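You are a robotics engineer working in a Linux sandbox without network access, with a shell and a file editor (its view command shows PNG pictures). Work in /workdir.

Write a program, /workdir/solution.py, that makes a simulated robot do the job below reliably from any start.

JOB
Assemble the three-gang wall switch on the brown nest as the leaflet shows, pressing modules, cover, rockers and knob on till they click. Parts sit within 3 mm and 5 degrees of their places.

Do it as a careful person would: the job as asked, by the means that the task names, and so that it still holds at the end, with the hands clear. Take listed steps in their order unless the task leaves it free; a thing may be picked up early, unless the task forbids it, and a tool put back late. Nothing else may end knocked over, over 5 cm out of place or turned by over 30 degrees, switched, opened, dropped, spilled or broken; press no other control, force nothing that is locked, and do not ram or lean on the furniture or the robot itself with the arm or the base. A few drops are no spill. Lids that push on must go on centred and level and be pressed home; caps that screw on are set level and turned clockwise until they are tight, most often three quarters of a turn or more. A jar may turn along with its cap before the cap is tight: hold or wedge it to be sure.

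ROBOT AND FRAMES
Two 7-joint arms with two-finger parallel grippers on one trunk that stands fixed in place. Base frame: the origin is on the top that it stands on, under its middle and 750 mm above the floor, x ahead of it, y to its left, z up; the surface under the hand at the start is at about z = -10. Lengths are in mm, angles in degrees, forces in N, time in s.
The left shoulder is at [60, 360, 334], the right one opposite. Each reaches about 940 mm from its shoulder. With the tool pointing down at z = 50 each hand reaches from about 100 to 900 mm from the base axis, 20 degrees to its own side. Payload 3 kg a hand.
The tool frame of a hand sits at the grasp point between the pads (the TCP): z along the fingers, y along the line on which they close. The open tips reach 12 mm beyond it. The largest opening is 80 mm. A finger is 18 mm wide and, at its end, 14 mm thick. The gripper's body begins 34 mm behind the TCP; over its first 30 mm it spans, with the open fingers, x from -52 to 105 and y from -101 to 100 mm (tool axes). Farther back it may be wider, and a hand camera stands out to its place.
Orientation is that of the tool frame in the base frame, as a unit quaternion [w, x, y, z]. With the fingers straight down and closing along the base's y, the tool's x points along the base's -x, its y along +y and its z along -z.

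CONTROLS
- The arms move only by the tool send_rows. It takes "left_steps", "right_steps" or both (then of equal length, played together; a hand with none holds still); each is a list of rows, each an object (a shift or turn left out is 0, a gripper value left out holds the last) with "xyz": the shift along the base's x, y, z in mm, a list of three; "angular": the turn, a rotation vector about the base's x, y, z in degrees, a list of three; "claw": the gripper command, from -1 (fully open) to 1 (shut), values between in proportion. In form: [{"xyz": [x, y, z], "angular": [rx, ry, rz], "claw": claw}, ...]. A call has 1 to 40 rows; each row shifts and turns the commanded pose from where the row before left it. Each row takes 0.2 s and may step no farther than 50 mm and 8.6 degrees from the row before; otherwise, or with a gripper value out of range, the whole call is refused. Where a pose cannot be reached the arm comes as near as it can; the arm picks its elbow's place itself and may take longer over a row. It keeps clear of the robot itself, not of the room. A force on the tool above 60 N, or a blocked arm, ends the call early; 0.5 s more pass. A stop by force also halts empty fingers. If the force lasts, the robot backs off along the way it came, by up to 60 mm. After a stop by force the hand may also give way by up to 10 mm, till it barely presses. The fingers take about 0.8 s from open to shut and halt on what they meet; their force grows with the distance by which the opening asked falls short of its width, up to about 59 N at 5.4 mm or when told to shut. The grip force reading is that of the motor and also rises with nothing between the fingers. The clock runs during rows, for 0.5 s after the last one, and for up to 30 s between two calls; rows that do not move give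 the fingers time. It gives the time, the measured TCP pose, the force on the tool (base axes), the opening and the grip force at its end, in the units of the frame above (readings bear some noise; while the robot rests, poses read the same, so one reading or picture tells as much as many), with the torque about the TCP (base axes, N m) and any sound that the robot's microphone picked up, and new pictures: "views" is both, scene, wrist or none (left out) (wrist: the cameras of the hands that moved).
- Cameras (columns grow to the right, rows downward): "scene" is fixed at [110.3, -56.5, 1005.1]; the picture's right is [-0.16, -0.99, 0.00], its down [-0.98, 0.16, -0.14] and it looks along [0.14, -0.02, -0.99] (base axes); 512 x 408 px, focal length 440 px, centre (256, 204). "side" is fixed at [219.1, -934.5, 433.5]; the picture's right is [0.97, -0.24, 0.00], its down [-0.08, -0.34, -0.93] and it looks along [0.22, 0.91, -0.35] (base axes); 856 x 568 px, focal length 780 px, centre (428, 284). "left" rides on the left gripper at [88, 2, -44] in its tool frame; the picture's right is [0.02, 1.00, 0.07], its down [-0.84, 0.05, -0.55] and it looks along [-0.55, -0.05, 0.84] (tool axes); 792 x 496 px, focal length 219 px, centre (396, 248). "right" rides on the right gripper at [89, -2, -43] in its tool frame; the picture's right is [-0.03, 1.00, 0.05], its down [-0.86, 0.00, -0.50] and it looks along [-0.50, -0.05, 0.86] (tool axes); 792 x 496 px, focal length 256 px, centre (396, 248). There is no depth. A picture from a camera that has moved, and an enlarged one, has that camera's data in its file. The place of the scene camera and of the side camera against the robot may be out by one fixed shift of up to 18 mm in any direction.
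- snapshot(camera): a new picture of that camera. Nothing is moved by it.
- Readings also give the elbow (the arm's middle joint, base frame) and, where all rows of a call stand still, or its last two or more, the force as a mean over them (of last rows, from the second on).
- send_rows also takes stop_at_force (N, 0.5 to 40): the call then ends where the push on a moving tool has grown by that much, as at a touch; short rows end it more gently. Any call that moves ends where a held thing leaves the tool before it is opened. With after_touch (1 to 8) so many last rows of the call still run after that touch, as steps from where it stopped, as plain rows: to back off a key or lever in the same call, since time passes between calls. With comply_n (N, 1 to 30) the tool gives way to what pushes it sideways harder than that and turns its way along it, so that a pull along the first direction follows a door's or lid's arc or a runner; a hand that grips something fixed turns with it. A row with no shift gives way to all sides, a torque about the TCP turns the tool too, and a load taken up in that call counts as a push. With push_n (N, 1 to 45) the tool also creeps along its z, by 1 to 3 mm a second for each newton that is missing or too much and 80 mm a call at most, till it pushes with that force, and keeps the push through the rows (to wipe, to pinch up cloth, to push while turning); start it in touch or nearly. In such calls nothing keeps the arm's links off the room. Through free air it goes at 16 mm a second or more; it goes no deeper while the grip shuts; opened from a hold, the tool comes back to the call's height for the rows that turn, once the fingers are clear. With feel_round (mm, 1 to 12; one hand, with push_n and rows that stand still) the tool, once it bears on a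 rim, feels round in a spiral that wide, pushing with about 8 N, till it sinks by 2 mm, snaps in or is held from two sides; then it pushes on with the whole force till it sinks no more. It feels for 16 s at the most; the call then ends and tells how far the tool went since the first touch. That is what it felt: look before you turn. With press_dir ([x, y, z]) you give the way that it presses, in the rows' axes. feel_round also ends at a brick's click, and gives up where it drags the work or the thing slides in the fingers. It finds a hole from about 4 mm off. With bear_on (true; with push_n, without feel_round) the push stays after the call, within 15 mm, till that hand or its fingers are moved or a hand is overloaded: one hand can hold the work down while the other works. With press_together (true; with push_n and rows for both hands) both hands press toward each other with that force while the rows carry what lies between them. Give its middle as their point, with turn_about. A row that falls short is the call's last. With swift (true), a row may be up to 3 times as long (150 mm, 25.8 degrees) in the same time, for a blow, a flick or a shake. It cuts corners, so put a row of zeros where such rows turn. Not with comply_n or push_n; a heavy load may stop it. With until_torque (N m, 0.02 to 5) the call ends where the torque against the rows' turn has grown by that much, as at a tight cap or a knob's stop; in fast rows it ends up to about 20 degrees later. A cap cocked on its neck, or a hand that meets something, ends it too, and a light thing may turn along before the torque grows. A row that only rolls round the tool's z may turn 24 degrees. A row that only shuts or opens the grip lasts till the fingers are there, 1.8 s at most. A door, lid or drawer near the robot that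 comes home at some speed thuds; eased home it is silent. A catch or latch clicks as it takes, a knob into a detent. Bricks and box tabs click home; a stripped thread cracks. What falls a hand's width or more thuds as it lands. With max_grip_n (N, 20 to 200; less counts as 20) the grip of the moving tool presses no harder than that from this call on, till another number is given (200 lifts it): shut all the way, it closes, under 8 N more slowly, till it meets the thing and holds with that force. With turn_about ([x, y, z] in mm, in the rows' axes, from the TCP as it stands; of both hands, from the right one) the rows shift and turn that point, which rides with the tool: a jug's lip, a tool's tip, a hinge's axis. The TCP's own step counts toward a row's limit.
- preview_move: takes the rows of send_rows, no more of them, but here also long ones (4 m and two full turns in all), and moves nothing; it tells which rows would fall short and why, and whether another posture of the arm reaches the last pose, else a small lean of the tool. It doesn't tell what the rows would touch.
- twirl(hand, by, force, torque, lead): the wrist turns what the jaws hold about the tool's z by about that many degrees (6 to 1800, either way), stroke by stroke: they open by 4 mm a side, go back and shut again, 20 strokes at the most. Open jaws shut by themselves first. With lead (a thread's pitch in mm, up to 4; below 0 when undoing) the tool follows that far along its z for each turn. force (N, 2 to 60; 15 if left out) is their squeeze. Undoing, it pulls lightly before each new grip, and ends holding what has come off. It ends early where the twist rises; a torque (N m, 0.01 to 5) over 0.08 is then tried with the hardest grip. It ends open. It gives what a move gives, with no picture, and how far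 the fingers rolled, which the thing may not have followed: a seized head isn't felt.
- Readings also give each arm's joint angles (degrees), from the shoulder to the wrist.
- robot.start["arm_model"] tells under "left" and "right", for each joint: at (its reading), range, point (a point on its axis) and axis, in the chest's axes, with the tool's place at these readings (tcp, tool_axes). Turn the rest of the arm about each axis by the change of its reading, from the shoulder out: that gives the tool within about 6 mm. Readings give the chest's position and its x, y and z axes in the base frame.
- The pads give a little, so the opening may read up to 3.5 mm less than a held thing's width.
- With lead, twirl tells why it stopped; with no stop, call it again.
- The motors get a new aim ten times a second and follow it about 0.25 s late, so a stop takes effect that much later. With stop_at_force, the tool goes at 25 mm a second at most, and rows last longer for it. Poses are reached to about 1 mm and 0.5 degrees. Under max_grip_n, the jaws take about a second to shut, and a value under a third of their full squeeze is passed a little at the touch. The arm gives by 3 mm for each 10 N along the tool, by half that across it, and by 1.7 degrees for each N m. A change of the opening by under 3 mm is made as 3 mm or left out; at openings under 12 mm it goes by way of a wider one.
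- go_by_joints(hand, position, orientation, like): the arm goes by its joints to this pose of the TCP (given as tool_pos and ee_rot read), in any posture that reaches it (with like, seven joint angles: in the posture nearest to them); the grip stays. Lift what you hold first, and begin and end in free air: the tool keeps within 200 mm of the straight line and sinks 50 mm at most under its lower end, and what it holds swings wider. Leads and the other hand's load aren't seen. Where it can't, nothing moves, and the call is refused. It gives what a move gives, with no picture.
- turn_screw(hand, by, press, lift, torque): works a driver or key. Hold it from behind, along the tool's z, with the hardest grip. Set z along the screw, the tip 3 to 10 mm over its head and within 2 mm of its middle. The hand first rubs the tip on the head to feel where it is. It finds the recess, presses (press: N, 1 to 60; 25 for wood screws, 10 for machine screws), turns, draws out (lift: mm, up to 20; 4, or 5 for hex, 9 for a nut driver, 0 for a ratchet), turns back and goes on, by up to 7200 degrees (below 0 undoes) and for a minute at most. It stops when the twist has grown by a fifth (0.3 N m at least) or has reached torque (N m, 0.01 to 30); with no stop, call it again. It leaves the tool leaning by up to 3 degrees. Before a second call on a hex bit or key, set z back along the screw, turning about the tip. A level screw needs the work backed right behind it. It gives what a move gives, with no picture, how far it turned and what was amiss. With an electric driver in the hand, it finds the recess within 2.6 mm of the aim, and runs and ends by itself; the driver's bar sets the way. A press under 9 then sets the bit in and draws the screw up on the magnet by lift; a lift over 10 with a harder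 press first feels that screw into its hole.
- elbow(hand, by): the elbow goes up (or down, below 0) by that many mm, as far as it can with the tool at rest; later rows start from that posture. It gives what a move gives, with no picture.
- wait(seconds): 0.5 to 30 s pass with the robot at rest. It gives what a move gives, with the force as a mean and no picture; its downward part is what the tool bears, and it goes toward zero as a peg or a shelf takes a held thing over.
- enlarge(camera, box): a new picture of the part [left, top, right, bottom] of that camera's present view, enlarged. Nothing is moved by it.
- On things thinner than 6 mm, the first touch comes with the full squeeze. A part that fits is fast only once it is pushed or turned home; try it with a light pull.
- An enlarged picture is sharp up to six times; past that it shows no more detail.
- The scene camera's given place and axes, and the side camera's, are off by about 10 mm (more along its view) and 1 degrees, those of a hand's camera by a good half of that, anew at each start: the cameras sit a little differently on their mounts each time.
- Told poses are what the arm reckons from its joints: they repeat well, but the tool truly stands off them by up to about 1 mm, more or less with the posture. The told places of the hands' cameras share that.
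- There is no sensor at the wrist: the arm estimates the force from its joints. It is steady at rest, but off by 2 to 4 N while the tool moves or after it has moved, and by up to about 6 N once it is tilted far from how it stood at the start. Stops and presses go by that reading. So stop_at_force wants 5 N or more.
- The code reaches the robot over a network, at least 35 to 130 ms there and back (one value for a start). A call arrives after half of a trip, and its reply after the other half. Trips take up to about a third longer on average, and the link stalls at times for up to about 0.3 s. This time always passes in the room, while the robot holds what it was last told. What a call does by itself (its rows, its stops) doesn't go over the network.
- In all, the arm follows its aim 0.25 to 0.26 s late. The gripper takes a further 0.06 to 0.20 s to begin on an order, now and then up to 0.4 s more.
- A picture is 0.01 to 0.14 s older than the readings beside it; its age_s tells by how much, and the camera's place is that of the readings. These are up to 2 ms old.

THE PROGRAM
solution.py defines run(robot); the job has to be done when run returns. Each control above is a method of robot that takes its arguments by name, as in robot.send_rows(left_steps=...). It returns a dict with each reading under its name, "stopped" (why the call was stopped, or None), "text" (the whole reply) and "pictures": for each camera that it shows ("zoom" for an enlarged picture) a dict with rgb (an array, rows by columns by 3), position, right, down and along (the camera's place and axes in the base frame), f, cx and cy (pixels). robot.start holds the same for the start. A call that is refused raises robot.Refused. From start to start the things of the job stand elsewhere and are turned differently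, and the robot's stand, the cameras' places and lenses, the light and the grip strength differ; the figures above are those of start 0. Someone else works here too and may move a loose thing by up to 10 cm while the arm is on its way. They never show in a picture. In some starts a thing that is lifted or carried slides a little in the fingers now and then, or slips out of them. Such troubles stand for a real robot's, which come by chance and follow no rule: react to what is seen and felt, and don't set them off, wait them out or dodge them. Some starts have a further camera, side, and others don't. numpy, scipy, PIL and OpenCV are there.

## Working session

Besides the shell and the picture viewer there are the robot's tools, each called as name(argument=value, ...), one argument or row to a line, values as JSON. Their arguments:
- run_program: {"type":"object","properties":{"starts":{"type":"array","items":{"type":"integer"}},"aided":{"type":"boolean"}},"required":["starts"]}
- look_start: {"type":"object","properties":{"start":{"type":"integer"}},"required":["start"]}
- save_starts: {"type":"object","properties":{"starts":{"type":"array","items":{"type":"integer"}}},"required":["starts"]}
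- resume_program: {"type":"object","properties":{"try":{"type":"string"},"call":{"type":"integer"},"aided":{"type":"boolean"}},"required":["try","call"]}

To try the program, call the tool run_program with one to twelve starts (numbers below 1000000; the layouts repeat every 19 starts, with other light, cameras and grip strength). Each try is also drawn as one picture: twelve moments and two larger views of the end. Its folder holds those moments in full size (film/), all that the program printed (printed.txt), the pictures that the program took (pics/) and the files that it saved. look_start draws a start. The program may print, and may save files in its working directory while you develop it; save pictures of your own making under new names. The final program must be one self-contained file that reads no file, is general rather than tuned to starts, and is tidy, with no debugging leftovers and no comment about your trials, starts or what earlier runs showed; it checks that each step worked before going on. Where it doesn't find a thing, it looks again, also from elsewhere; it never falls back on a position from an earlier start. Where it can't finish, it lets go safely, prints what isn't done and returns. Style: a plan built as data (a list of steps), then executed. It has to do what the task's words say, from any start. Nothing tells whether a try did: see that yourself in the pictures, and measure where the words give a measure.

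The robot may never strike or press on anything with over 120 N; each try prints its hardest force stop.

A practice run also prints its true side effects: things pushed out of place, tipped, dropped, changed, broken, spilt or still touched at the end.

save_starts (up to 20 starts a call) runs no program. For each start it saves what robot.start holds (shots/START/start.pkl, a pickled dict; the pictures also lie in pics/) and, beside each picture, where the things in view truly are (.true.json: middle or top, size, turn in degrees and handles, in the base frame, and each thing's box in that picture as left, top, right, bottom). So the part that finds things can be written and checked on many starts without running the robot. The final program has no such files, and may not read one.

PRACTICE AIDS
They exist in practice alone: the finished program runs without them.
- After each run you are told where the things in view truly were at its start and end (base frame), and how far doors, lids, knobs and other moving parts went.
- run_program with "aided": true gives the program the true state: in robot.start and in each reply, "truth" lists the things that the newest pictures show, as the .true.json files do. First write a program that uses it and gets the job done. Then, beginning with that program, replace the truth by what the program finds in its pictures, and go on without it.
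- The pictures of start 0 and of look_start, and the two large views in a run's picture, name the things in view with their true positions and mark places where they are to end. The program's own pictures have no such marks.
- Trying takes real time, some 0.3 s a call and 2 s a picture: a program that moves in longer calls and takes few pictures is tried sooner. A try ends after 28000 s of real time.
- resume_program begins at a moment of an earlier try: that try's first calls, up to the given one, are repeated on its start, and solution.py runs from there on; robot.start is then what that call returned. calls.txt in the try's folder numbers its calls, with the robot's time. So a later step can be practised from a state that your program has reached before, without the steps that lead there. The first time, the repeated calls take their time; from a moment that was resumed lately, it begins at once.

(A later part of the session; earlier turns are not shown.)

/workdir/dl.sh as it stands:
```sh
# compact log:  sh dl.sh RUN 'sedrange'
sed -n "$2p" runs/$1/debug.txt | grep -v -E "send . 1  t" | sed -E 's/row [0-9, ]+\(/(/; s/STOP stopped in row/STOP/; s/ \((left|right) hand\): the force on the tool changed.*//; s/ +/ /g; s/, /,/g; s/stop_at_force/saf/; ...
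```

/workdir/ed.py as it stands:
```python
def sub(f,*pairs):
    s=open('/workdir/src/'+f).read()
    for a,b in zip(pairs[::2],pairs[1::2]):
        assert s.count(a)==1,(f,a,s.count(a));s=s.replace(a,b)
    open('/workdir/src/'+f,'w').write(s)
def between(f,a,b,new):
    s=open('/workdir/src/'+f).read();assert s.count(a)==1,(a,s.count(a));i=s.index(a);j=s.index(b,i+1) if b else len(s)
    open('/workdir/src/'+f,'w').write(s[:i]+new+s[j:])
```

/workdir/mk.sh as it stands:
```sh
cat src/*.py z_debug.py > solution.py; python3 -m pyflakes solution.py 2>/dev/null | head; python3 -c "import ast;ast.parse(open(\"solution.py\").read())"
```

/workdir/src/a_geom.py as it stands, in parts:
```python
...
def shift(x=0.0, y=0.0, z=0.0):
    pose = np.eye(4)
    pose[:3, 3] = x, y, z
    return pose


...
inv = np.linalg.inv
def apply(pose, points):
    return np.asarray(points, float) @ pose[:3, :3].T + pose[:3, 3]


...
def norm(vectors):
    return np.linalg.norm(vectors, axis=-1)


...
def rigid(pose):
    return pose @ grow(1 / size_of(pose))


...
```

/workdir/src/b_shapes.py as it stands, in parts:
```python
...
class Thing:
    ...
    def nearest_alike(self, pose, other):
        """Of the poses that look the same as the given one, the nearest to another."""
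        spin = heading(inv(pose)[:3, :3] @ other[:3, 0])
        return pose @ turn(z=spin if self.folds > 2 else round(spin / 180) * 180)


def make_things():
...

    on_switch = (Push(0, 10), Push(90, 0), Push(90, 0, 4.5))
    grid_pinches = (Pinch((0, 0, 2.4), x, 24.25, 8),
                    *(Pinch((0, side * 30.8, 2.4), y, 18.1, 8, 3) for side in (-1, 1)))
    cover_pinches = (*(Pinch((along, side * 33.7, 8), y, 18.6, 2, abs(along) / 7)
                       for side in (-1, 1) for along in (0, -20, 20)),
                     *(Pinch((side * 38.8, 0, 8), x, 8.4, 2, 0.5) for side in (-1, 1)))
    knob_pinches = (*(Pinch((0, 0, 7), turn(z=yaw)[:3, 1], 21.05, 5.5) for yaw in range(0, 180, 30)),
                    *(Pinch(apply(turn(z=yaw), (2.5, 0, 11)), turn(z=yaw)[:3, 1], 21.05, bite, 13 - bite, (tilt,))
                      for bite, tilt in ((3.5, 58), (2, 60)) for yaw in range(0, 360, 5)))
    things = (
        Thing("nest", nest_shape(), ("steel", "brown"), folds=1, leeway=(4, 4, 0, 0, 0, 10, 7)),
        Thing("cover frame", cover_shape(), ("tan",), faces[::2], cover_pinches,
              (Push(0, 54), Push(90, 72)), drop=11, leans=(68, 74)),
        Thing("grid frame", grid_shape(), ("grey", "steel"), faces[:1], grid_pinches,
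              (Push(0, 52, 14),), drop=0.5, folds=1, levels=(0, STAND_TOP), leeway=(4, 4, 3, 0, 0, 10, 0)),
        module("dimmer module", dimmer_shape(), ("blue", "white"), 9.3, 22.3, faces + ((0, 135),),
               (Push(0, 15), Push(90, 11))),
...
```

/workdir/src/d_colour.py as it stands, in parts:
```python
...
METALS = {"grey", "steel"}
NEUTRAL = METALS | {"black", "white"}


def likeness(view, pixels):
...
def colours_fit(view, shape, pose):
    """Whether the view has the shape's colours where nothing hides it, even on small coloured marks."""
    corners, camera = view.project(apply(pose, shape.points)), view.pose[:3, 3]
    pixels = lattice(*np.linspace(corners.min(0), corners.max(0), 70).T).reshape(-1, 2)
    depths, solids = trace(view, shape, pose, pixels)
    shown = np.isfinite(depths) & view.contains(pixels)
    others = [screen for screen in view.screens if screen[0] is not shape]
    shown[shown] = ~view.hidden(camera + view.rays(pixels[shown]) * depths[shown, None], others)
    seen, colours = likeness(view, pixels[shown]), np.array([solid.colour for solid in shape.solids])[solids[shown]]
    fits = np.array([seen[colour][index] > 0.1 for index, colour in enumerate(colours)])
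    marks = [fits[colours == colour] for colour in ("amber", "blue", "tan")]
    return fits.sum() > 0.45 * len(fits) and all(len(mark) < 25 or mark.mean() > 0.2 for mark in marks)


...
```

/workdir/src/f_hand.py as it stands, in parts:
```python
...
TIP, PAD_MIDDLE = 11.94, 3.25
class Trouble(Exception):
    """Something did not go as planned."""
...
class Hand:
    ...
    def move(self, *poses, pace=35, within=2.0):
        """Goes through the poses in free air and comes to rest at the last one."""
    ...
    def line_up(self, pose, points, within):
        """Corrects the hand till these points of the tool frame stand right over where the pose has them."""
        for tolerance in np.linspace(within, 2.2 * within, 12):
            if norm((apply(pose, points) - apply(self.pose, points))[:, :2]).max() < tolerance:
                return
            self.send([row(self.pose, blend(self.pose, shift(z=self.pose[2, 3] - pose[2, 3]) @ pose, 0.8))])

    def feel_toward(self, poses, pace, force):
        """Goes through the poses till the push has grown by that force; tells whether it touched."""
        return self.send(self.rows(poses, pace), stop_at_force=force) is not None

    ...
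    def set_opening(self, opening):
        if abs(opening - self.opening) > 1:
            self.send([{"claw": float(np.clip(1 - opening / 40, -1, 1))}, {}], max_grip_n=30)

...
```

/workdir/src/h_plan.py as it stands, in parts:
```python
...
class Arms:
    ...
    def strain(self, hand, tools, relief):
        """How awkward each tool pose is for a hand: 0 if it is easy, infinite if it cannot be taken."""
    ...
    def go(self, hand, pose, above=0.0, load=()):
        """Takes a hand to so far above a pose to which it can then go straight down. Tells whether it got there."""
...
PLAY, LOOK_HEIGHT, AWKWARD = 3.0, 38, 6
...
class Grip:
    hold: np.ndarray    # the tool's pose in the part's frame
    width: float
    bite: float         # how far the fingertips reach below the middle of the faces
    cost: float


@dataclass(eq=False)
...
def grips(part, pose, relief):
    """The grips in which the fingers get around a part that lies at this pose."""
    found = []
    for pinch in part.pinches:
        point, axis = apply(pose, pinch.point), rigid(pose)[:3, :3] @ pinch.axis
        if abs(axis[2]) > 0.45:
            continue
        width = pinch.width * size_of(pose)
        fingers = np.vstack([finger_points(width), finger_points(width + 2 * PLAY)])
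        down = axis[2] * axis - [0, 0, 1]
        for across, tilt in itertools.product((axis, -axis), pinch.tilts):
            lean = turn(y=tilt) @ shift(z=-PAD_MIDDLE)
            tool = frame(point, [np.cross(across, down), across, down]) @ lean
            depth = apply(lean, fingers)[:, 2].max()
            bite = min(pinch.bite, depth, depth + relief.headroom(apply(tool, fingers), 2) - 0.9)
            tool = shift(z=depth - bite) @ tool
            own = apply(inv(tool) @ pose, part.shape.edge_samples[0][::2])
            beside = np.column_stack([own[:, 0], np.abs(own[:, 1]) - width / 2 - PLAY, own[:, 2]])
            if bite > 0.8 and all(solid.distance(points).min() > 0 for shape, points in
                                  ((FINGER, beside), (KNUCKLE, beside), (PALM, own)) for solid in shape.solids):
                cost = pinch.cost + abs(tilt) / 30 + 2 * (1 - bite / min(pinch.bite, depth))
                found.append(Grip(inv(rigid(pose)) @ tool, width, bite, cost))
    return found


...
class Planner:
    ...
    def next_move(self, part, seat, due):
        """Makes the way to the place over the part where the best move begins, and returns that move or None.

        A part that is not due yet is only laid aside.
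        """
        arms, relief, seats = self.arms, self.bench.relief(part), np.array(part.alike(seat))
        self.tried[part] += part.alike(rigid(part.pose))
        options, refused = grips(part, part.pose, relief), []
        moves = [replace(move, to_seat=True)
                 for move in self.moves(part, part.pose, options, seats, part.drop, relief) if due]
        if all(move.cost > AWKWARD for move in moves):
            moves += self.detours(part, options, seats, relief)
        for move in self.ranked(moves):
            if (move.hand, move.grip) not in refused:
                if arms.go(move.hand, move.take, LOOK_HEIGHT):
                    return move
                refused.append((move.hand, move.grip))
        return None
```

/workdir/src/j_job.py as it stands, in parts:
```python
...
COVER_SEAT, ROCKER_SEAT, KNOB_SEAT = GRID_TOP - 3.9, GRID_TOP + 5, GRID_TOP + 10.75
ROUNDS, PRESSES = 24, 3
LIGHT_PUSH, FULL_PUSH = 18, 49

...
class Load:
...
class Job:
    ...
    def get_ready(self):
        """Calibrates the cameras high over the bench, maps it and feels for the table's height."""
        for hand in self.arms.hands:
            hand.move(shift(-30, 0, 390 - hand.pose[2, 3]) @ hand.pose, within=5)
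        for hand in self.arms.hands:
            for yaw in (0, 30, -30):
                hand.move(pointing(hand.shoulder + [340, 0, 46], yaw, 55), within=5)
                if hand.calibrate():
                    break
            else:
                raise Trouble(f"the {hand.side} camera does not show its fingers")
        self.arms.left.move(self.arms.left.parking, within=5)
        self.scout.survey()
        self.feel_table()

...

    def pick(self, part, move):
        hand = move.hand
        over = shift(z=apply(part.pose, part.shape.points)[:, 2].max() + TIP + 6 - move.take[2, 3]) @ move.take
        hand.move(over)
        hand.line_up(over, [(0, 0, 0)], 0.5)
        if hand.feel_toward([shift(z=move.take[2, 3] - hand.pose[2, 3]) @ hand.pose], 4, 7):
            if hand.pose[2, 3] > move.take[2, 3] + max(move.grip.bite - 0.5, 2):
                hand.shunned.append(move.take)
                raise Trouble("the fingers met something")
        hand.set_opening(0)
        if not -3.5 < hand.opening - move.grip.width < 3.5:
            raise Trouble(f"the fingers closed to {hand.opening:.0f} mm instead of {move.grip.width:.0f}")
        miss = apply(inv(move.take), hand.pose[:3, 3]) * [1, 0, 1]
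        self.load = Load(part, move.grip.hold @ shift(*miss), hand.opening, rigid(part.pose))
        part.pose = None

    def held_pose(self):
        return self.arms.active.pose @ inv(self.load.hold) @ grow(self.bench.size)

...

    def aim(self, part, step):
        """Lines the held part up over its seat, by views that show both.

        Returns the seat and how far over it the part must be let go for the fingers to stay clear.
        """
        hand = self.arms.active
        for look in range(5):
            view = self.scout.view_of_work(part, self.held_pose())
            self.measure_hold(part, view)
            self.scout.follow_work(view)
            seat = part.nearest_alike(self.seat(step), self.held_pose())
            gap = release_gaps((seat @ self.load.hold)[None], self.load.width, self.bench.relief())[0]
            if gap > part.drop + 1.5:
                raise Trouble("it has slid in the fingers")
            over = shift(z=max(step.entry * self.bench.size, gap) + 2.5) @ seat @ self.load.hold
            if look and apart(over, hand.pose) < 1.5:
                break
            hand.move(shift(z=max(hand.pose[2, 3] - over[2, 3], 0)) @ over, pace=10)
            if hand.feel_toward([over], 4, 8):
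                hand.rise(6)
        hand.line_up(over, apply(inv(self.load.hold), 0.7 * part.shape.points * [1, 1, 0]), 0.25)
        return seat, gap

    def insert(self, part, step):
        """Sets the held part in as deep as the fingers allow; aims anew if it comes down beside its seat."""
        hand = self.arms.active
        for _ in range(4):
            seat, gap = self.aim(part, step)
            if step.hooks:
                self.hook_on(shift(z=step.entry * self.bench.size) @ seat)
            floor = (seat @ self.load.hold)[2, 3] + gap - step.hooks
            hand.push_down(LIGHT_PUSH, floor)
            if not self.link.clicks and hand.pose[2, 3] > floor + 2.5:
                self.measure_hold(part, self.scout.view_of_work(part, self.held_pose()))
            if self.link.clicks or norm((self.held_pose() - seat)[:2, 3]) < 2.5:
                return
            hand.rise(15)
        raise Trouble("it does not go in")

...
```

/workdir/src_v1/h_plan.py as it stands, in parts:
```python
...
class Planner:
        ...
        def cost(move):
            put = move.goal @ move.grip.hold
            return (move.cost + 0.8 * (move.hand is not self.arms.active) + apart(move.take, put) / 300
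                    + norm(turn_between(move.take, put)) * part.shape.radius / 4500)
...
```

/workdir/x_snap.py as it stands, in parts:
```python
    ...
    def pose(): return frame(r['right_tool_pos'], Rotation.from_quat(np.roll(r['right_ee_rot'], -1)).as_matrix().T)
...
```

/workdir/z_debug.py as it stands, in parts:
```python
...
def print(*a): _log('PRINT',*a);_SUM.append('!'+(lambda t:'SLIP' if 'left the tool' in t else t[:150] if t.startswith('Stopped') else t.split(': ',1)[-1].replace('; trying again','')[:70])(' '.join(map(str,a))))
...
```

```bash
cd /workdir && sed -n '108,168p' src/b_shapes.py; python3 lv.py 054_start12 f133 f137 f141 f151 f158; sh dl.sh 054_start12 '/fit#277/,/DONE dimmer/' 150 | grep -E "fit#|PRINT|MOVE|CONF" | head -12
```

```text
POST = Shape([Convex(rod(104, -25, 12)), Convex(rod(56, 0, 500))])


@dataclass(frozen=True)
class Pinch:
    """Two faces by which a part can be held. The fingertips should reach `bite` below its point."""
    point: tuple
    axis: tuple
    width: float
    bite: float
    cost: float = 0.0
    tilts: tuple = (-27, -24, -21, -12, 0, 12, 24, 36, 48)


@dataclass(frozen=True)
class Push:
    """A way to press on a seated part: the fingers' yaw from the part's y, opening and sideways offset."""
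    yaw: float
    opening: float
    offset: float = 0.0


@dataclass(eq=False)
class Thing:
    name: str
    shape: Shape
    badge: tuple = ()       # the colours by which it is spotted
    rests: tuple = ((0, 0),)    # the turns about its x and y with which it can lie
    pinches: tuple = ()
    pushes: tuple = ()
    drop: float = 0.0       # how far over its seat it may be let go
    folds: int = 2          # its symmetry about z; 1 if it has to keep facing the robot
    leans: tuple = ()       # steep leans from which it still falls upright when it is set down
    levels: tuple = (0,)    # how far over the table it may be laid out
    leeway: tuple = (4, 4, 0.7, 0, 0, 10, 1)    # how far a first fit may shift, turn and grow it
    pose: np.ndarray = None     # None while it is not known where it lies
    last_place: np.ndarray = None
    seated: bool = False

    @property
    def middle(self):
        return apply(self.pose, self.shape.middle)

    def settle(self, pose):
        """Takes this as the thing's pose, and keeps its last place if that is not known."""
        self.pose = pose
        self.last_place = self.last_place if pose is None else self.middle

    def differ(self, pose, other):
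        """How far the thing's corners lie apart in two poses, as far as that shows."""
        return norm(apply(self.nearest_alike(pose, other), self.shape.points) - apply(other, self.shape.points)).max()

    def alike(self, pose):
        return [pose @ turn(z=360 * k / self.folds) for k in range(self.folds)]

    def nearest_alike(self, pose, other):
        """Of the poses that look the same as the given one, the nearest to another."""
        spin = heading(inv(pose)[:3, :3] @ other[:3, 0])
        return pose @ turn(z=spin if self.folds > 2 else round(spin / 180) * 180)


 306 recognise dimmer v66 0.30 fit#277 q0.38 [363.2 -46. 15.2] yaw84.6 tilt180.0 d [ 1.6 1. -0. ]
 320 recognise dimmer v67 0.00 fit#298 q0.44 [327.9 89.9 7.1] yaw-94.6 tilt21.2 d [ 0.7 0.1 -0.4]
 329 recognise dimmer v68 0.18 fit#305 q0.28 [383.4 -41.2 7.2] yaw84.1 tilt87.0 d [-0.5 6. -0.1]
 343 recognise dimmer v69 0.25 fit#321 q0.35 [350.4 -30.7 7.1] yaw85.0 tilt87.0 d [-0.7 0.3 -0.2]
 350 CONFIRM dimmer 0.64 [367.2 -32.4 42.7] yaw-95.5 tilt53.4 -> None
 358 recognise dimmer v70 0.17 fit#355 q0.25 [383.9 -39.4 7. ] yaw83.0 tilt87.0 d [-1. 3.6 -0.3]
 363 recognise dimmer v70 0.57 fit#369 q0.64 [365.9 -32. 41.9] yaw84.5 tilt52.8 d [-6.2 1.1 12. ]
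 363 CONFIRM dimmer 0.64 [367.2 -32.4 42.6] yaw-95.5 tilt53.4 -> [365.9 -32. 41.9] yaw84.5 tilt52.8
 368 MOVE dimmer left seat cost 2.3 w44 take [366.2 -29.1 47.4] yaw-96 tilt0 put [365.6 -39.3 37. ] yaw-95 tilt53
 369 <genexpr> dimmer v71 0.71 fit#371 q0.79 [366.6 -31.9 41.8] yaw84.3 tilt52.2 d [ 0.7 0.1 -0.1]
 369 <genexpr> dimmer v71 0.72 fit#373 q0.81 [366.7 -31.3 42.2] yaw84.2 tilt48.1 d [0. 0. 0.]
 380 fit#374 v72 dimmer q0.85 [-0.2 -0. 0.6 -0.1 -0.2 0.1 0. ]
```

View /workdir/v/l.png

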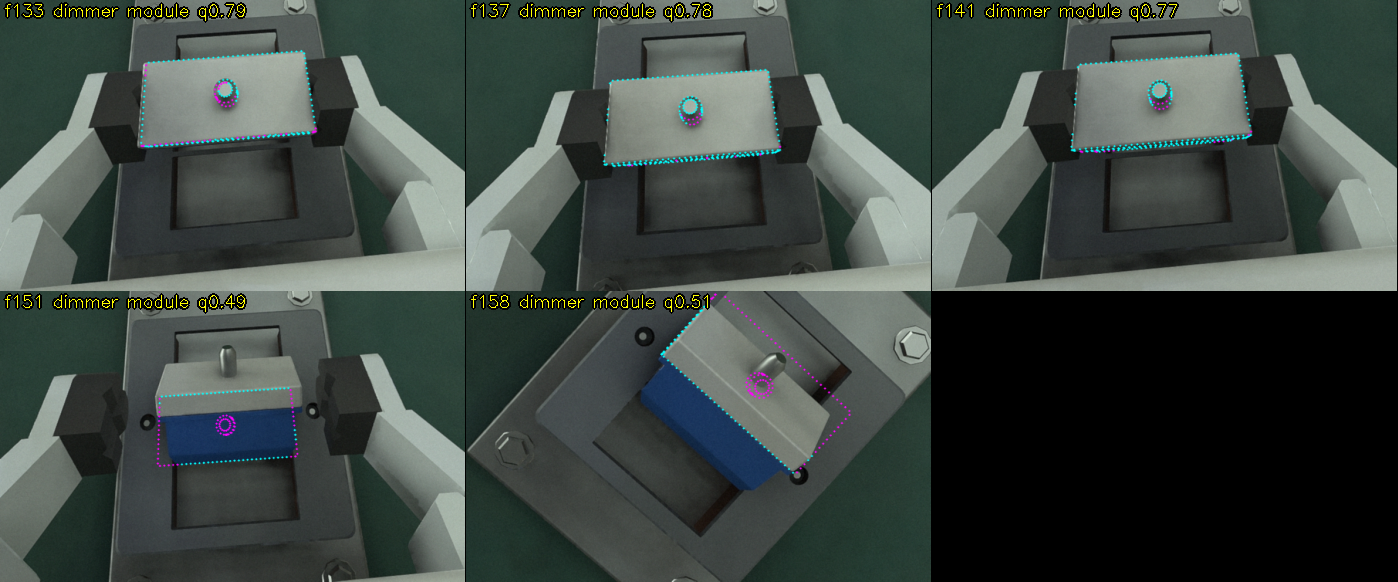

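```bash
cd /workdir && sh dl.sh 054_start12 '/fit#145/,/fit#150/' 150 | cut -c6-; python3 lv.py 054_start12 f145 f147 f148 f149
```

```text
fit#145 v55 dimmer q0.82 [-1.8 0.2 1.4 -0.2 4.1 -0.4 0. ]
fit#146 v55 grid frame q0.68 [-0. 0. -0.3 0. 0. -0.1 0. ]
l 2 t282 [364.7,-40.7,68.2] F [-2.9,0.3,-1.2] w 44.5 
l 3 saf: 8 t283 [364.8,-41.3,59.2] F [-1.3,1.4,-2.1] w 44.5 
fit#147 v56 dimmer q0.74 [-0.1 0. 0. -0.1 0.1 -0.3 0. ]
fit#148 v56 grid frame q0.57 [-0. 0. 0.3 0. 0. 0.2 0. ]
l 4 t286 [365.0,-41.3,57.8] F [-1.1,0.8,-1.3] w 44.5 
l 4 t287 [365.0,-41.2,56.4] F [-2.2,0.1,-1.4] w 44.5 
l 4 t288 [365.1,-41.1,55.2] F [-2.2,0.6,1.3] w 44.5 
l 4 t290 [365.1,-41.2,55.1] F [-3.2,1.8,5.2] w 44.5 
l 4 t291 [365.0,-41.2,55.1] F [-4.7,3.2,11.5] w 44.5 
l 4 t293 [365.0,-41.3,55.0] F [-5.4,4.4,14.7] w 44.5 
l 4 t294 [364.9,-41.5,55.0] F [-6.9,6.4,21.5] w 44.5 
fit#149 v57 dimmer q0.74 [ 0. -0. -0. -0.1 -0. -0.1 0. ]
l 2 t296 [364.8,-41.5,54.9] F [-1.8,0.3,0.6] w 50.6 
l 2 t297 [364.7,-41.5,78.1] F [-0.6,0.3,-1.2] w 50.6 
fit#150 v58 dimmer q0.24 [-1.8 -0.4 1.5 0. 0. -0. 0. ]
```

View /workdir/v/l.png

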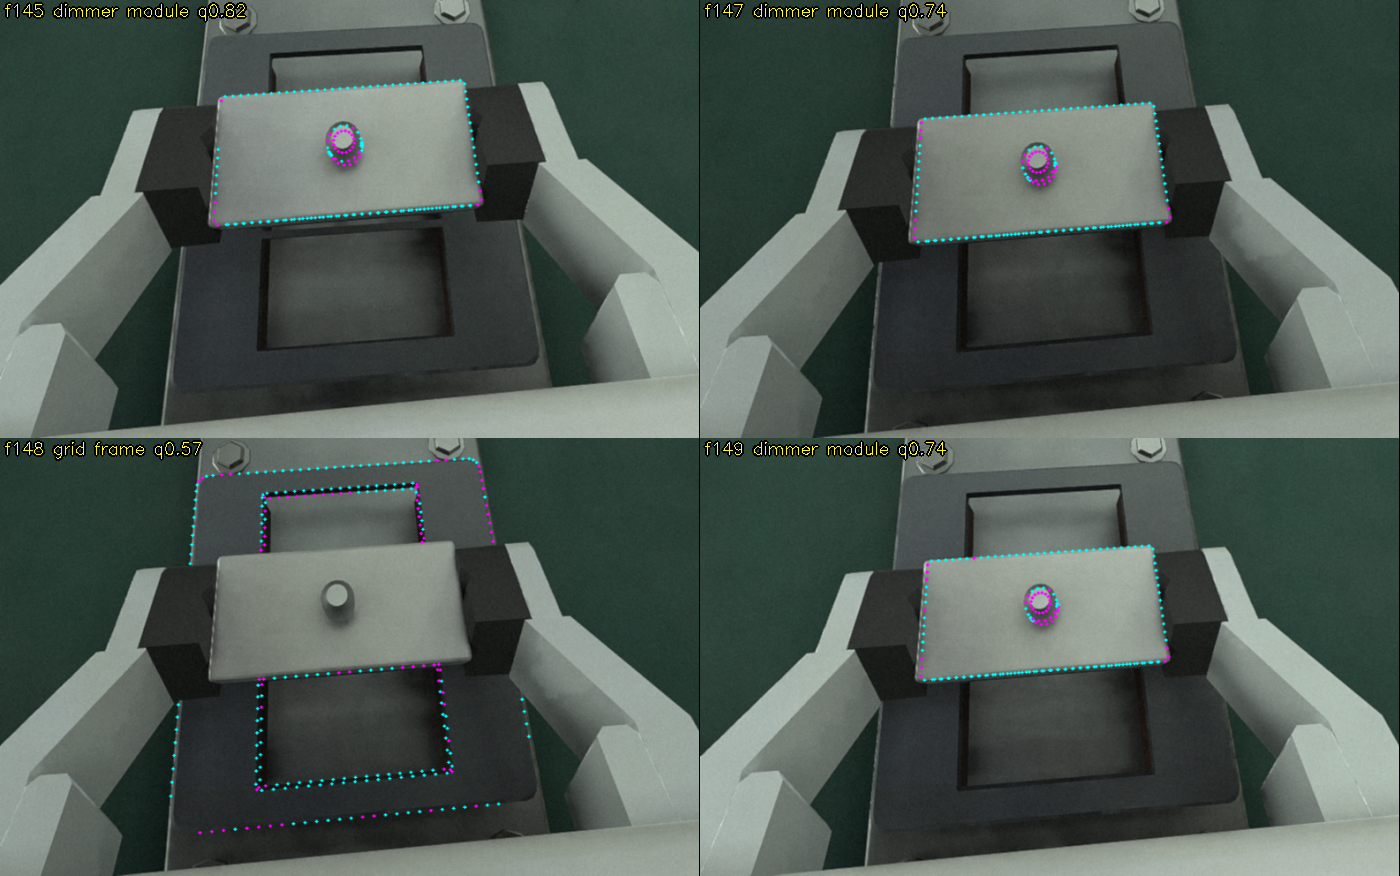

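```bash
cd /workdir && python3 - <<'E'
import re,glob,collections
R=collections.defaultdict(list)
for d in sorted(glob.glob('runs/03[3-9]*/debug.txt')+glob.glob('runs/0[45]*/debug.txt')):
    L=open(d).read().split('\n');part=None;i=0
    g=lambda s:[list(map(float,x.split(','))) for x in re.findall(r'\[([-\d., ]+)\]',s) if ',' in x]
    for i,l in enumerate(L):
        m=re.search(r'MOVE (\w+).* seat cost.*put \[([^\]]*)\]',l)
        if 'MOVE' in l: part=m and (m.group(1),float(m.group(2).split()[2]));seen=0
        if not part: continue
        if 'fit#' in l and 'judge' not in l: seen+=1
        if 'PRINT' in l: part=None;continue
        if seen>=4 and 'send' in l:
            P=[x for x in L[i-3:i] if 'send' in x]
            if P and float(re.search(r' w ([\d.]+)',l).group(1))>float(re.search(r' w ([\d.]+)',P[-1]).group(1))+3:
                p,f=g(P[-1])[:2]
                nxt=next((x for x in L[i:] if re.search('DONE|MOVE|PRINT',x)),'')
                R[part[0]].append('%.0f%s%s'%(p[2]-part[1],'*' if f[2]>14 else '','' if 'DONE' in nxt else '!'));part=None
for k,v in R.items(): print(k,*sorted(v,key=lambda s:float(s.strip('*!'))))
E
```

```text
grid 0 0 0 0 0 0 -0 -0 1 1 1 1 1 1 1 1 1 1 1 1 1 1 1 1 1 1 1 2 2 2 3 3 5 5 7
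dimmer 1 2 5* 6* 7 7 7 7 8 8 8 8 8 8 8 8 8 8 8 8 8 9 9 9 9 9 9 9 9 9 9 9 10 17*!
heater 5 7 7 7 8 8 8 8 8 8 8 8 8 8 8 8 8 8 8 8 9 9 9 9 9* 9 10 10 11* 11* 12* 13* 16!
light 6 6 6* 6 7 7 7 7 7 7 8 8 8 8 8 8 8 8 8 8 8 9 9 9* 9 9 10 10 10 12* 13*
cover 5 5 6 6 6 6 7 7 7 7 7 7 7 7 7 7 7 7 7 7 7 7 7* 7 7 7 8 8 8 8*! 8*
red 0* 0 1 1 1 1 1 1 1 1 1 1 2 2 2 2 2 2 2 2 2 2 2 2 2 3*! 3* 3 4*
white 1 1 2 2 2 2 2 2 2 2 2 2 2 2 2 2 3 3 3 4* 4* 4 4* 5* 5* 5*! 5*
knob -1 -1 0 0* 0* 0 0* -0 1* 1* 1 1 1 1 1 1 1* 1 1* 1 2 2 2
```

```bash
cd /workdir && cat > e1.py <<'E'
from ed import *
sub('b_shapes.py','''21.05, bite, 13 - bite, (tilt,))
                      for bite, tilt in ((3.5, 58), (2, 60)) for yaw in range(0, 360, 5)))''','''21.05, 3.5, 10, (58,), 22)
                      for yaw in range(0, 360, 3)))''',
'''    tilts: tuple = (-27, -24, -21, -12, 0, 12, 24, 36, 48)
''','''    tilts: tuple = (-27, -24, -21, -12, 0, 12, 24, 36, 48)
    run_up: float = 0.0     # how far the fingers come in along their length, for places with no room overhead
''')
sub('h_plan.py','''    bite: float         # how far the fingertips reach below the middle of the faces
    cost: float
''','''    bite: float         # how far the fingertips reach below the middle of the faces
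    cost: float
    back: np.ndarray    # the shift of the tool to where it comes straight down
''',
'width, bite, cost))','width, bite, cost, shift(z=-pinch.run_up)))',
'''        for hand in self.arms.hands:
            for grip, take, effort in zip(options, takes, self.arms.strain(hand, takes, relief)):
''','''        gates = takes @ np.reshape([grip.back for grip in options], (-1, 4, 4))
        for hand in self.arms.hands:
            efforts = np.maximum(self.arms.strain(hand, takes, relief), self.arms.strain(hand, gates, relief))
            for grip, take, effort in zip(options, takes, efforts):
''',
'arms.go(move.hand, move.take, LOOK_HEIGHT)','arms.go(move.hand, move.take @ move.grip.back, LOOK_HEIGHT)')
between('j_job.py','    def pick(self','        if not -3.5 <','''    def pick(self, part, move):
        hand, back = move.hand, move.grip.back
        gate = move.take @ back
        over = shift(z=apply(part.pose, part.shape.points)[:, 2].max() + TIP + 6 - gate[2, 3]) @ gate
        hand.move(over)
        hand.line_up(over, [(0, 0, 0)], 0.5)
        touched = hand.feel_toward([shift(z=gate[2, 3] - hand.pose[2, 3]) @ hand.pose @ inv(back)], 2.5, 7)
        short = (hand.pose - move.take)[:3, 3]
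        if touched and short[2] > max(move.grip.bite - 0.5, 2) or norm(short[:2]) > 2.5:
            hand.shunned.append(move.take)
            hand.move(over, within=np.inf)
            raise Trouble("the fingers did not get around it")
        hand.set_opening(0)
        hand.move(hand.pose @ back, pace=10, within=np.inf)
''')
sub('j_job.py','def aim(self, part, step):','def aim(self, part, step, aside):',
'"""Lines the held part up over its seat, by views that show both.','"""Lines the held part up over its seat, or so far aside of it, by views that show both.',
'seat = part.nearest_alike(self.seat(step), self.held_pose())','seat = part.nearest_alike(self.seat(step) @ shift(aside), self.held_pose())',
'''aims anew if it comes down beside its seat."""
        hand = self.arms.active
        for _ in range(4):
            seat, gap = self.aim(part, step)''','''aims anew if it comes down askew or on a rim."""
        hand, asides = self.arms.active, (0, 1.8, -1.8)
        for _ in range(4):
            seat, gap = self.aim(part, step, asides[0])''',
'''            if self.link.clicks or norm((self.held_pose() - seat)[:2, 3]) < 2.5:
                return
''','''            miss = (self.held_pose() - seat)[:3, 3]
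            centred = norm(miss[:2]) < 2.5
            if self.link.clicks or centred and miss[2] < RIM:
                return
            asides = np.roll(asides, int(centred))
''',
'ROUNDS, PRESSES = 24, 3\n','RIM = 15    # a part that stops this far over its seat has not found its opening\nROUNDS, PRESSES = 24, 3\n')
sub('d_colour.py','''    marks = [fits[colours == colour] for colour in ("amber", "blue", "tan")]
    return fits.sum() > 0.45 * len(fits) and all(len(mark) < 25 or mark.mean() > 0.2 for mark in marks)''',
'''    marks = [fits[colours == colour] for colour, share in MARKS.items()
             if np.sum(colours == colour) > max(share * len(fits), 24)]
    return fits.sum() > 0.45 * len(fits) and all(mark.mean() > 0.2 for mark in marks)''',
'NEUTRAL = METALS | {"black", "white"}\n','NEUTRAL = METALS | {"black", "white"}\nMARKS = {"amber": 0, "blue": 0.15, "tan": 0.1}  # colours that have to show once they make up this share of a shape\n')
E
python3 e1.py; grep -n "def pick" -A22 src/j_job.py | tail -9; OMP_NUM_THREADS=1 python3 sim.py 14 2; sh mk.sh
```

```text
195-        if not -3.5 < hand.opening - move.grip.width < 3.5:
196-            raise Trouble(f"the fingers closed to {hand.opening:.0f} mm instead of {move.grip.width:.0f}")
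197-        miss = apply(inv(move.take), hand.pose[:3, 3]) * [1, 0, 1]
198-        self.load = Load(part, move.grip.hold @ shift(*miss), hand.opening, rigid(part.pose))
199-        part.pose = None
200-
201-    def held_pose(self):
202-        return self.arms.active.pose @ inv(self.load.hold) @ grow(self.bench.size)
203-
14 gri:L2 dim:R~23,R~8,L1[21s] hea:L~25,R~12,L6[37s] lig:L~25,L~19,L4[22s] cov:L3 red:R~7,L6[17s] whi:R~7,L2[10s] kno:R21[26s] shun1 hops236
2 gri:R2 dim:R4 hea:L3 lig:L~9,R3 cov:R2 red:L1 whi:L1 kno:L0 shun0 hops66
```

```bash
cd /workdir && cat > e1.py <<'E'
from ed import *
sub('j_job.py','''        miss = apply(inv(move.take), hand.pose[:3, 3]) * [1, 0, 1]
        self.load = Load(part, move.grip.hold @ shift(*miss), hand.opening, rigid(part.pose))
''','''        self.load = Load(part, hold, hand.opening, rigid(part.pose))
''','''        hand.set_opening(0)
        hand.move(hand.pose @ back''','''        hand.set_opening(0)
        hold = move.grip.hold @ shift(*apply(inv(move.take), hand.pose[:3, 3]) * [1, 0, 1])
        hand.move(hand.pose @ back''')
E
python3 e1.py; sh mk.sh; python3 -c "import solution"
```

```text
(no output)
```

run_program(
  starts=[14,33,12],
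  aided=true,
)

```text
start 14: the program ran to its end; ended at 1196 s after 903 calls; force stops 0; side effects: none; picture: runs/057_start14/film.png
truly, at the start (base frame, mm): grid frame middle [252.0, -121.0, 13.0], turned -96.0 degrees; light switch module middle [212.0, -237.0, 9.0], turned -31.0 degrees; dimmer module middle [365.0, -656.0, 9.0], turned -161.0 degrees; heater switch module middle [151.0, -248.0, 9.0], turned -72.0 degrees; cover frame middle [113.0, -145.0, 4.0], turned 3.0 degrees; white rocker middle [117.0, -494.0, 3.0], turned -118.0 degrees; red rocker middle [162.0, -645.0, 3.0], turned -83.0 degrees; dimmer knob middle [159.0, -398.0, 5.0], turned 67.0 degrees; switch bench bin middle [614.0, 93.0, 28.0], turned -73.0 degrees; switch leaflet middle [439.0, -354.0, 128.0], turned -105.0 degrees
truly, at the end (base frame, mm): grid frame middle [294.0, -296.0, 34.0], turned -96.0 degrees; light switch module middle [296.0, -274.0, 32.0], turned -97.0 degrees; dimmer module middle [294.0, -296.0, 37.0], turned 84.0 degrees; heater switch module middle [291.0, -318.0, 32.0], turned 84.0 degrees; cover frame middle [294.0, -296.0, 38.0], turned 84.0 degrees; white rocker middle [296.0, -274.0, 45.0], turned -97.0 degrees; red rocker middle [291.0, -318.0, 45.0], turned 84.0 degrees; dimmer knob middle [294.0, -296.0, 53.0], turned -143.0 degrees; boxed wall switch middle [528.0, -678.0, 97.0], turned -120.0 degrees; boxed wall switch middle [530.0, -679.0, 58.0], turned -123.0 degrees; switch leaflet middle [439.0, -354.0, 128.0], turned -105.0 degrees
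ldh wkr table -1.5 size 0.967 grid:L dimm:R~x2 dimm:L snap8 nogo heat:L~ heat:R~ heat:L snap4 ligh:L~x2 ligh:L snap4 cove:L snap36 red :R~ red :L snap14 whit:R~ whit:L NOCLICK snap19 knob:R snap14 | 1161 s

start 33: the program ran to its end; ended at 1928 s after 1328 calls; force stops 0; side effects: none; picture: runs/057_start33/film.png
truly, at the start (base frame, mm): grid frame middle [252.0, -121.0, 13.0], turned -96.0 degrees; light switch module middle [212.0, -237.0, 9.0], turned -31.0 degrees; dimmer module middle [365.0, -656.0, 9.0], turned -161.0 degrees; heater switch module middle [151.0, -248.0, 9.0], turned -72.0 degrees; cover frame middle [113.0, -145.0, 4.0], turned 3.0 degrees; white rocker middle [117.0, -494.0, 3.0], turned -118.0 degrees; red rocker middle [162.0, -645.0, 3.0], turned -83.0 degrees; dimmer knob middle [159.0, -398.0, 5.0], turned 67.0 degrees; switch bench bin middle [614.0, 93.0, 28.0], turned -73.0 degrees; boxed wall switch middle [528.0, -678.0, 97.0], turned -120.0 degrees; switch leaflet middle [440.0, -354.0, 128.0], turned -105.0 degrees; boxed wall switch middle [530.0, -679.0, 58.0], turned -123.0 degrees; boxed wall switch middle [531.0, -680.0, 18.0], turned -126.0 degrees
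truly, at the end (base frame, mm): grid frame middle [293.0, -297.0, 34.0], turned -96.0 degrees; light switch module middle [296.0, -275.0, 32.0], turned -96.0 degrees; dimmer module middle [294.0, -297.0, 37.0], turned -96.0 degrees; heater switch module middle [291.0, -319.0, 32.0], turned 84.0 degrees; cover frame middle [293.0, -297.0, 38.0], turned 84.0 degrees; white rocker middle [296.0, -275.0, 45.0], turned 84.0 degrees; red rocker middle [291.0, -319.0, 45.0], turned -96.0 degrees; dimmer knob middle [294.0, -297.0, 53.0], turned -149.0 degrees; boxed wall switch middle [528.0, -678.0, 97.0], turned -120.0 degrees; boxed wall switch middle [530.0, -679.0, 58.0], turned -123.0 degrees; switch leaflet middle [440.0, -354.0, 128.0], turned -105.0 degrees
ldh wkr table -1.5 size 0.967 grid:L dimm:R~ nogo !there is no way to carry it dimm:R~ thud-1 !SLIP dimm:R~ !it is not where it was dimm:L~ dimm:L snap33 nogo heat:L~ heat:R~ heat:L !it has slid in the fingers heat:L !SLIP heat:L !it has slid in the fingers heat:L NOCLICKx3 heat:L !the work on the nest does not look as it should NOCLICKx3 heat:L !the work on the nest does not look as it should snap34 ligh:L~x2 ligh:L snap39 cove:L snap11 red :R~ red :L snap2 whit:R~ whit:L !SLIP whit:L NOCLICK snap2 knob:R snap13 | 1849 s

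start 12: the program ran to its end; ended at 675 s after 591 calls; force stops 0; side effects: none; picture: runs/057_start12/film.png
truly, at the start (base frame, mm): grid frame middle [312.0, 143.0, 11.0], turned -87.0 degrees; light switch module middle [268.0, -245.0, 7.0], turned -146.0 degrees; dimmer module middle [387.0, -261.0, 7.0], turned -38.0 degrees; heater switch module middle [443.0, -171.0, 7.0], turned 106.0 degrees; cover frame middle [471.0, 226.0, 2.0], turned -130.0 degrees; white rocker middle [298.0, 57.0, 1.0], turned -93.0 degrees; red rocker middle [332.0, -341.0, 1.0], turned 174.0 degrees; dimmer knob middle [454.0, 89.0, 3.0], turned 5.0 degrees; boxed wall switch middle [620.0, -396.0, 86.0], turned -95.0 degrees; boxed wall switch middle [622.0, -397.0, 50.0], turned -98.0 degrees; switch leaflet middle [652.0, -57.0, 136.0], turned -92.0 degrees; boxed wall switch middle [624.0, -397.0, 15.0], turned -101.0 degrees; switch bench bin middle [707.0, 286.0, 27.0], turned -80.0 degrees
truly, at the end (base frame, mm): grid frame middle [365.0, -37.0, 31.0], turned -95.0 degrees; light switch module middle [368.0, -16.0, 29.0], turned 85.0 degrees; dimmer module middle [366.0, -37.0, 34.0], turned -96.0 degrees; heater switch module middle [364.0, -58.0, 29.0], turned -95.0 degrees; cover frame middle [365.0, -37.0, 34.0], turned -95.0 degrees; white rocker middle [368.0, -16.0, 42.0], turned -95.0 degrees; red rocker middle [364.0, -58.0, 42.0], turned 85.0 degrees; dimmer knob middle [366.0, -37.0, 49.0], turned 60.0 degrees
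ldh wkr table -3.2 size 0.926 grid:R !it is not where it was dimm:L snap15 heat:L snap12 ligh:L snap14 cove:L snap3 red :L snap13 whit:L snap35 knob:L snap9 | 608 s
```

```bash
cd /workdir && sh dl.sh 057_start33 '/DONE dimmer/,/DONE heater/' 130 | grep -E "fit#|PRINT|MOVE|CONF|F \[[-0-9.]+,[-0-9.]+,(49|5[0-9])" | sed -n '/has slid/,$p' | tac | sed '/has slid/q' | tac | cut -c6- | grep -v genexpr | head -60
```

```text
PRINT heater: it has slid in the fingers; trying again
MOVE heater left seat cost 6.9 w18 take [309.2 43.5 33.7] yaw3 tilt24 put [ 280.7 -317.4 52.9] yaw-6 tilt24
fit#368 v93 heater q0.76 [-1.1 -0. 0.4 -0.1 3.5 -0.1 0. ]
fit#369 v93 dimmer q0.61 [-0.2 -0.2 -0.2 0. 0. 0. 0. ]
fit#370 v94 heater q0.75 [-0.1 0. 0.1 0. -0.1 0. 0. ]
fit#371 v94 dimmer q0.60 [ 0.1 0.1 -0. 0. 0. -0. 0. ]
fit#372 v95 heater q0.53 [-2.2 -0.6 6.8 0. 0. 0.4 0. ]
fit#373 v95 heater q0.78 [-1.3 -0.7 10.3 -0.8 -9.6 0.3 0. ]
fit#374 v95 heater q0.78 [-1.3 -0.7 1.2 -0.8 -9.6 0.3 0. ]
fit#375 v95 heater q0.78 [ 0.7 0.1 3. -0.4 -9.3 0.3 0. ]
fit#376 v95 dimmer q0.58 [ 0.3 -0.7 0.1 0. 0. 0.1 0. ]
l 4 t892 [288.8,-324.0,67.6] F [-0.7,4.1,50.0] w 0.0 
l 4 t894 [288.8,-324.0,67.6] F [-1.3,6.1,54.0] w 0.0 
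fit#377 v96 heater q0.36 [-1.7 1.2 5.6 0. 0. 0.5 0. ]
fit#378 v96 heater q0.48 [-2.5 1.2 7.6 -0.1 -2.7 0.2 0. ]
fit#379 v96 heater q0.73 [-2.1 1.1 0.9 -1.1 -9.2 -0.1 0. ]
fit#380 v96 heater q0.73 [-0.4 1. -0.2 -0.3 0.3 -0.3 0. ]
fit#381 v96 dimmer q0.52 [-0.4 1.1 0.2 0. 0. -0.2 0. ]
l 4 t930 [289.4,-323.3,67.6] F [-3.0,7.7,50.2] w 0.0 
fit#382 v97 heater q0.45 [-2. 0.2 6.6 0. 0. 0.3 0. ]
fit#383 v97 heater q0.72 [-1.3 0.1 9.8 -1. -8.8 0.1 0. ]
fit#384 v97 heater q0.73 [-1.4 0.1 0.7 -1. -8.8 0.1 0. ]
fit#385 v97 heater q0.73 [ 0.2 0.1 0. 0.1 0.4 -0. 0. ]
fit#386 v97 dimmer q0.56 [ 0.3 0.1 -0.2 0. 0. 0.2 0. ]
l 4 t967 [289.2,-323.3,67.3] F [-1.9,6.6,51.4] w 0.0 
fit#387 v98 heater q0.46 [-2.3 -0.1 6.6 0. 0. 0.2 0. ]
fit#388 v98 heater q0.71 [-2. -0.2 10. -1. -8.4 -0.1 0. ]
fit#389 v98 heater q0.75 [-2.1 -0.2 1. -1. -8.6 -0.1 0. ]
fit#390 v98 heater q0.75 [-0.3 -0.1 0.2 -0. 0.3 -0. 0. ]
fit#391 v98 dimmer q0.56 [-0.4 -0.2 0.2 0. 0. -0. 0. ]
MOVE heater left seat cost 7.2 w18 take [ 278.1 -317.1 61. ] yaw-6 tilt24 put [ 282.1 -317.4 52.6] yaw-6 tilt33
fit#395 v100 heater q0.65 [-0.4 -0. -0.5 -0. -0.2 0.1 0. ]
fit#396 v100 dimmer q0.16 [-2.3 1.8 -1.1 0. 0. -0.1 0. ]
PRINT heater: the work on the nest does not look as it should; trying again
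l 4 t1064 [287.9,-323.7,67.5] F [-3.2,7.8,49.6] w 0.0 
l 4 t1066 [287.9,-323.7,67.4] F [-2.1,7.5,52.9] w 0.0 
fit#397 v101 heater q0.46 [-1.3 0.3 5.3 0. 0. 0.3 0. ]
fit#398 v101 heater q0.74 [-1.8 0.2 9.7 -0.9 -8.8 -0.1 0. ]
fit#399 v101 heater q0.74 [-1.8 0.2 0.6 -0.9 -8.8 -0.1 0. ]
fit#400 v101 heater q0.74 [ 0.5 0.8 -0.4 0.2 -0.3 0. 0. ]
fit#401 v101 dimmer q0.53 [-0.2 0.2 -0.2 0. 0. -0.1 0. ]
l 4 t1101 [288.6,-323.5,67.5] F [-3.0,8.0,49.3] w 0.0 
l 4 t1103 [288.6,-323.5,67.4] F [-1.9,7.8,52.4] w 0.0 
fit#402 v102 heater q0.44 [-1.6 0. 6.5 0. 0. 0.5 0. ]
fit#403 v102 heater q0.74 [-1.6 -0.1 10.2 -0.9 -8.6 0. 0. ]
fit#404 v102 heater q0.75 [-1.6 -0.1 1.2 -0.9 -8.6 0.1 0. ]
fit#405 v102 heater q0.75 [-0. -0.1 0.3 0. 0.2 0.1 0. ]
fit#406 v102 dimmer q0.55 [ 0.2 -0.2 0.1 0. 0. -0.1 0. ]
l 4 t1141 [289.0,-322.9,67.6] F [-2.7,5.5,50.8] w 0.0 
fit#407 v103 heater q0.42 [-1.3 -0.5 6.5 0. 0. -1.5 0. ]
fit#408 v103 heater q0.40 [-4.2 0.5 4.2 0.6 5.6 0.5 0. ]
fit#409 v103 heater q0.74 [-1.1 0.1 0.9 -1.1 -8.5 0.2 0. ]
fit#410 v103 heater q0.74 [ 0.7 0. -0.1 -0.2 0.1 0. 0. ]
fit#411 v103 dimmer q0.52 [ 0.6 -0.1 -0.1 0. 0. -0. 0. ]
MOVE heater left seat cost 7.3 w18 take [ 278.6 -316.9 61. ] yaw-6 tilt24 put [ 282.7 -317.4 52.4] yaw-6 tilt33
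fit#415 v105 heater q0.63 [-1.5 -0. 0.4 0.1 1. 0.1 0. ]
fit#416 v105 dimmer q0.19 [-3.3 2.3 3.1 0. 0. -0.1 0. ]
PRINT heater: the work on the nest does not look as it should; trying again
fit#417 v106 heater q0.75 [-0.5 -0.2 0.9 0. 0. -0.5 0. ]
fit#418 v106 heater q0.76 [-0.6 -0.2 0.9 -0.2 0.1 -0.5 0. ]
```

```bash
cd /workdir && python3 lv.py 057_start33 f370 f373 f380 f395 f396 f416; sh dl.sh 057_start33 '/fit#371/,/fit#372/' 100 | cut -c6- | tail -7; sh dl.sh 057_start33 '/fit#391/,/fit#395/' 130 | cut -c6- | tail -9
```

```text
l 4 t839 [277.7,-318.1,61.7] F [-5.1,2.4,12.1] w 17.1 
l 4 t840 [277.7,-318.0,61.6] F [-4.3,2.3,15.3] w 17.1 
l 4 t841 [277.7,-318.0,61.6] F [-4.8,3.5,17.2] w 17.1 
l 4 t843 [277.7,-318.1,61.3] F [-5.6,5.5,21.0] w 17.1 
l 2 t845 [277.7,-317.9,61.2] F [1.0,0.1,1.0] w 23.2 
l 2 t846 [277.8,-316.2,80.4] F [-0.5,1.2,1.1] w 23.2 
fit#372 v95 heater q0.53 [-2.2 -0.6 6.8 0. 0. 0.4 0. ]
<genexpr> heater v99 0.74 fit#394 q0.79 [ 289.3 -318.2 46.2] yaw84.1 tilt8.4 d [-0. 0. 0.]
l 2 t990 [276.7,-317.9,75.1] F [0.7,0.2,0.9] w 24.1 
l 6 saf: 7 t993 [277.2,-316.6,61.2] F [0.9,-0.1,2.5] w 24.1 
l 2 t994 [277.2,-316.6,61.3] F [0.6,-0.6,2.2] w 17.4 
l 2 t996 [277.2,-316.7,61.3] F [0.6,-0.5,2.2] w 17.4 
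l 4 t997 [277.8,-316.5,115.9] F [-1.0,0.1,-0.7] w 17.4 
go_b l 0 t998 [281.0,-317.2,110.3] F [0.1,1.1,0.8] w 17.4 q [62 57 5 64 24 78 50] 
l 2 t999 [282.6,-317.8,92.3] F [-0.3,0.5,0.2] w 17.4 
fit#395 v100 heater q0.65 [-0.4 -0. -0.5 -0. -0.2 0.1 0. ]
```

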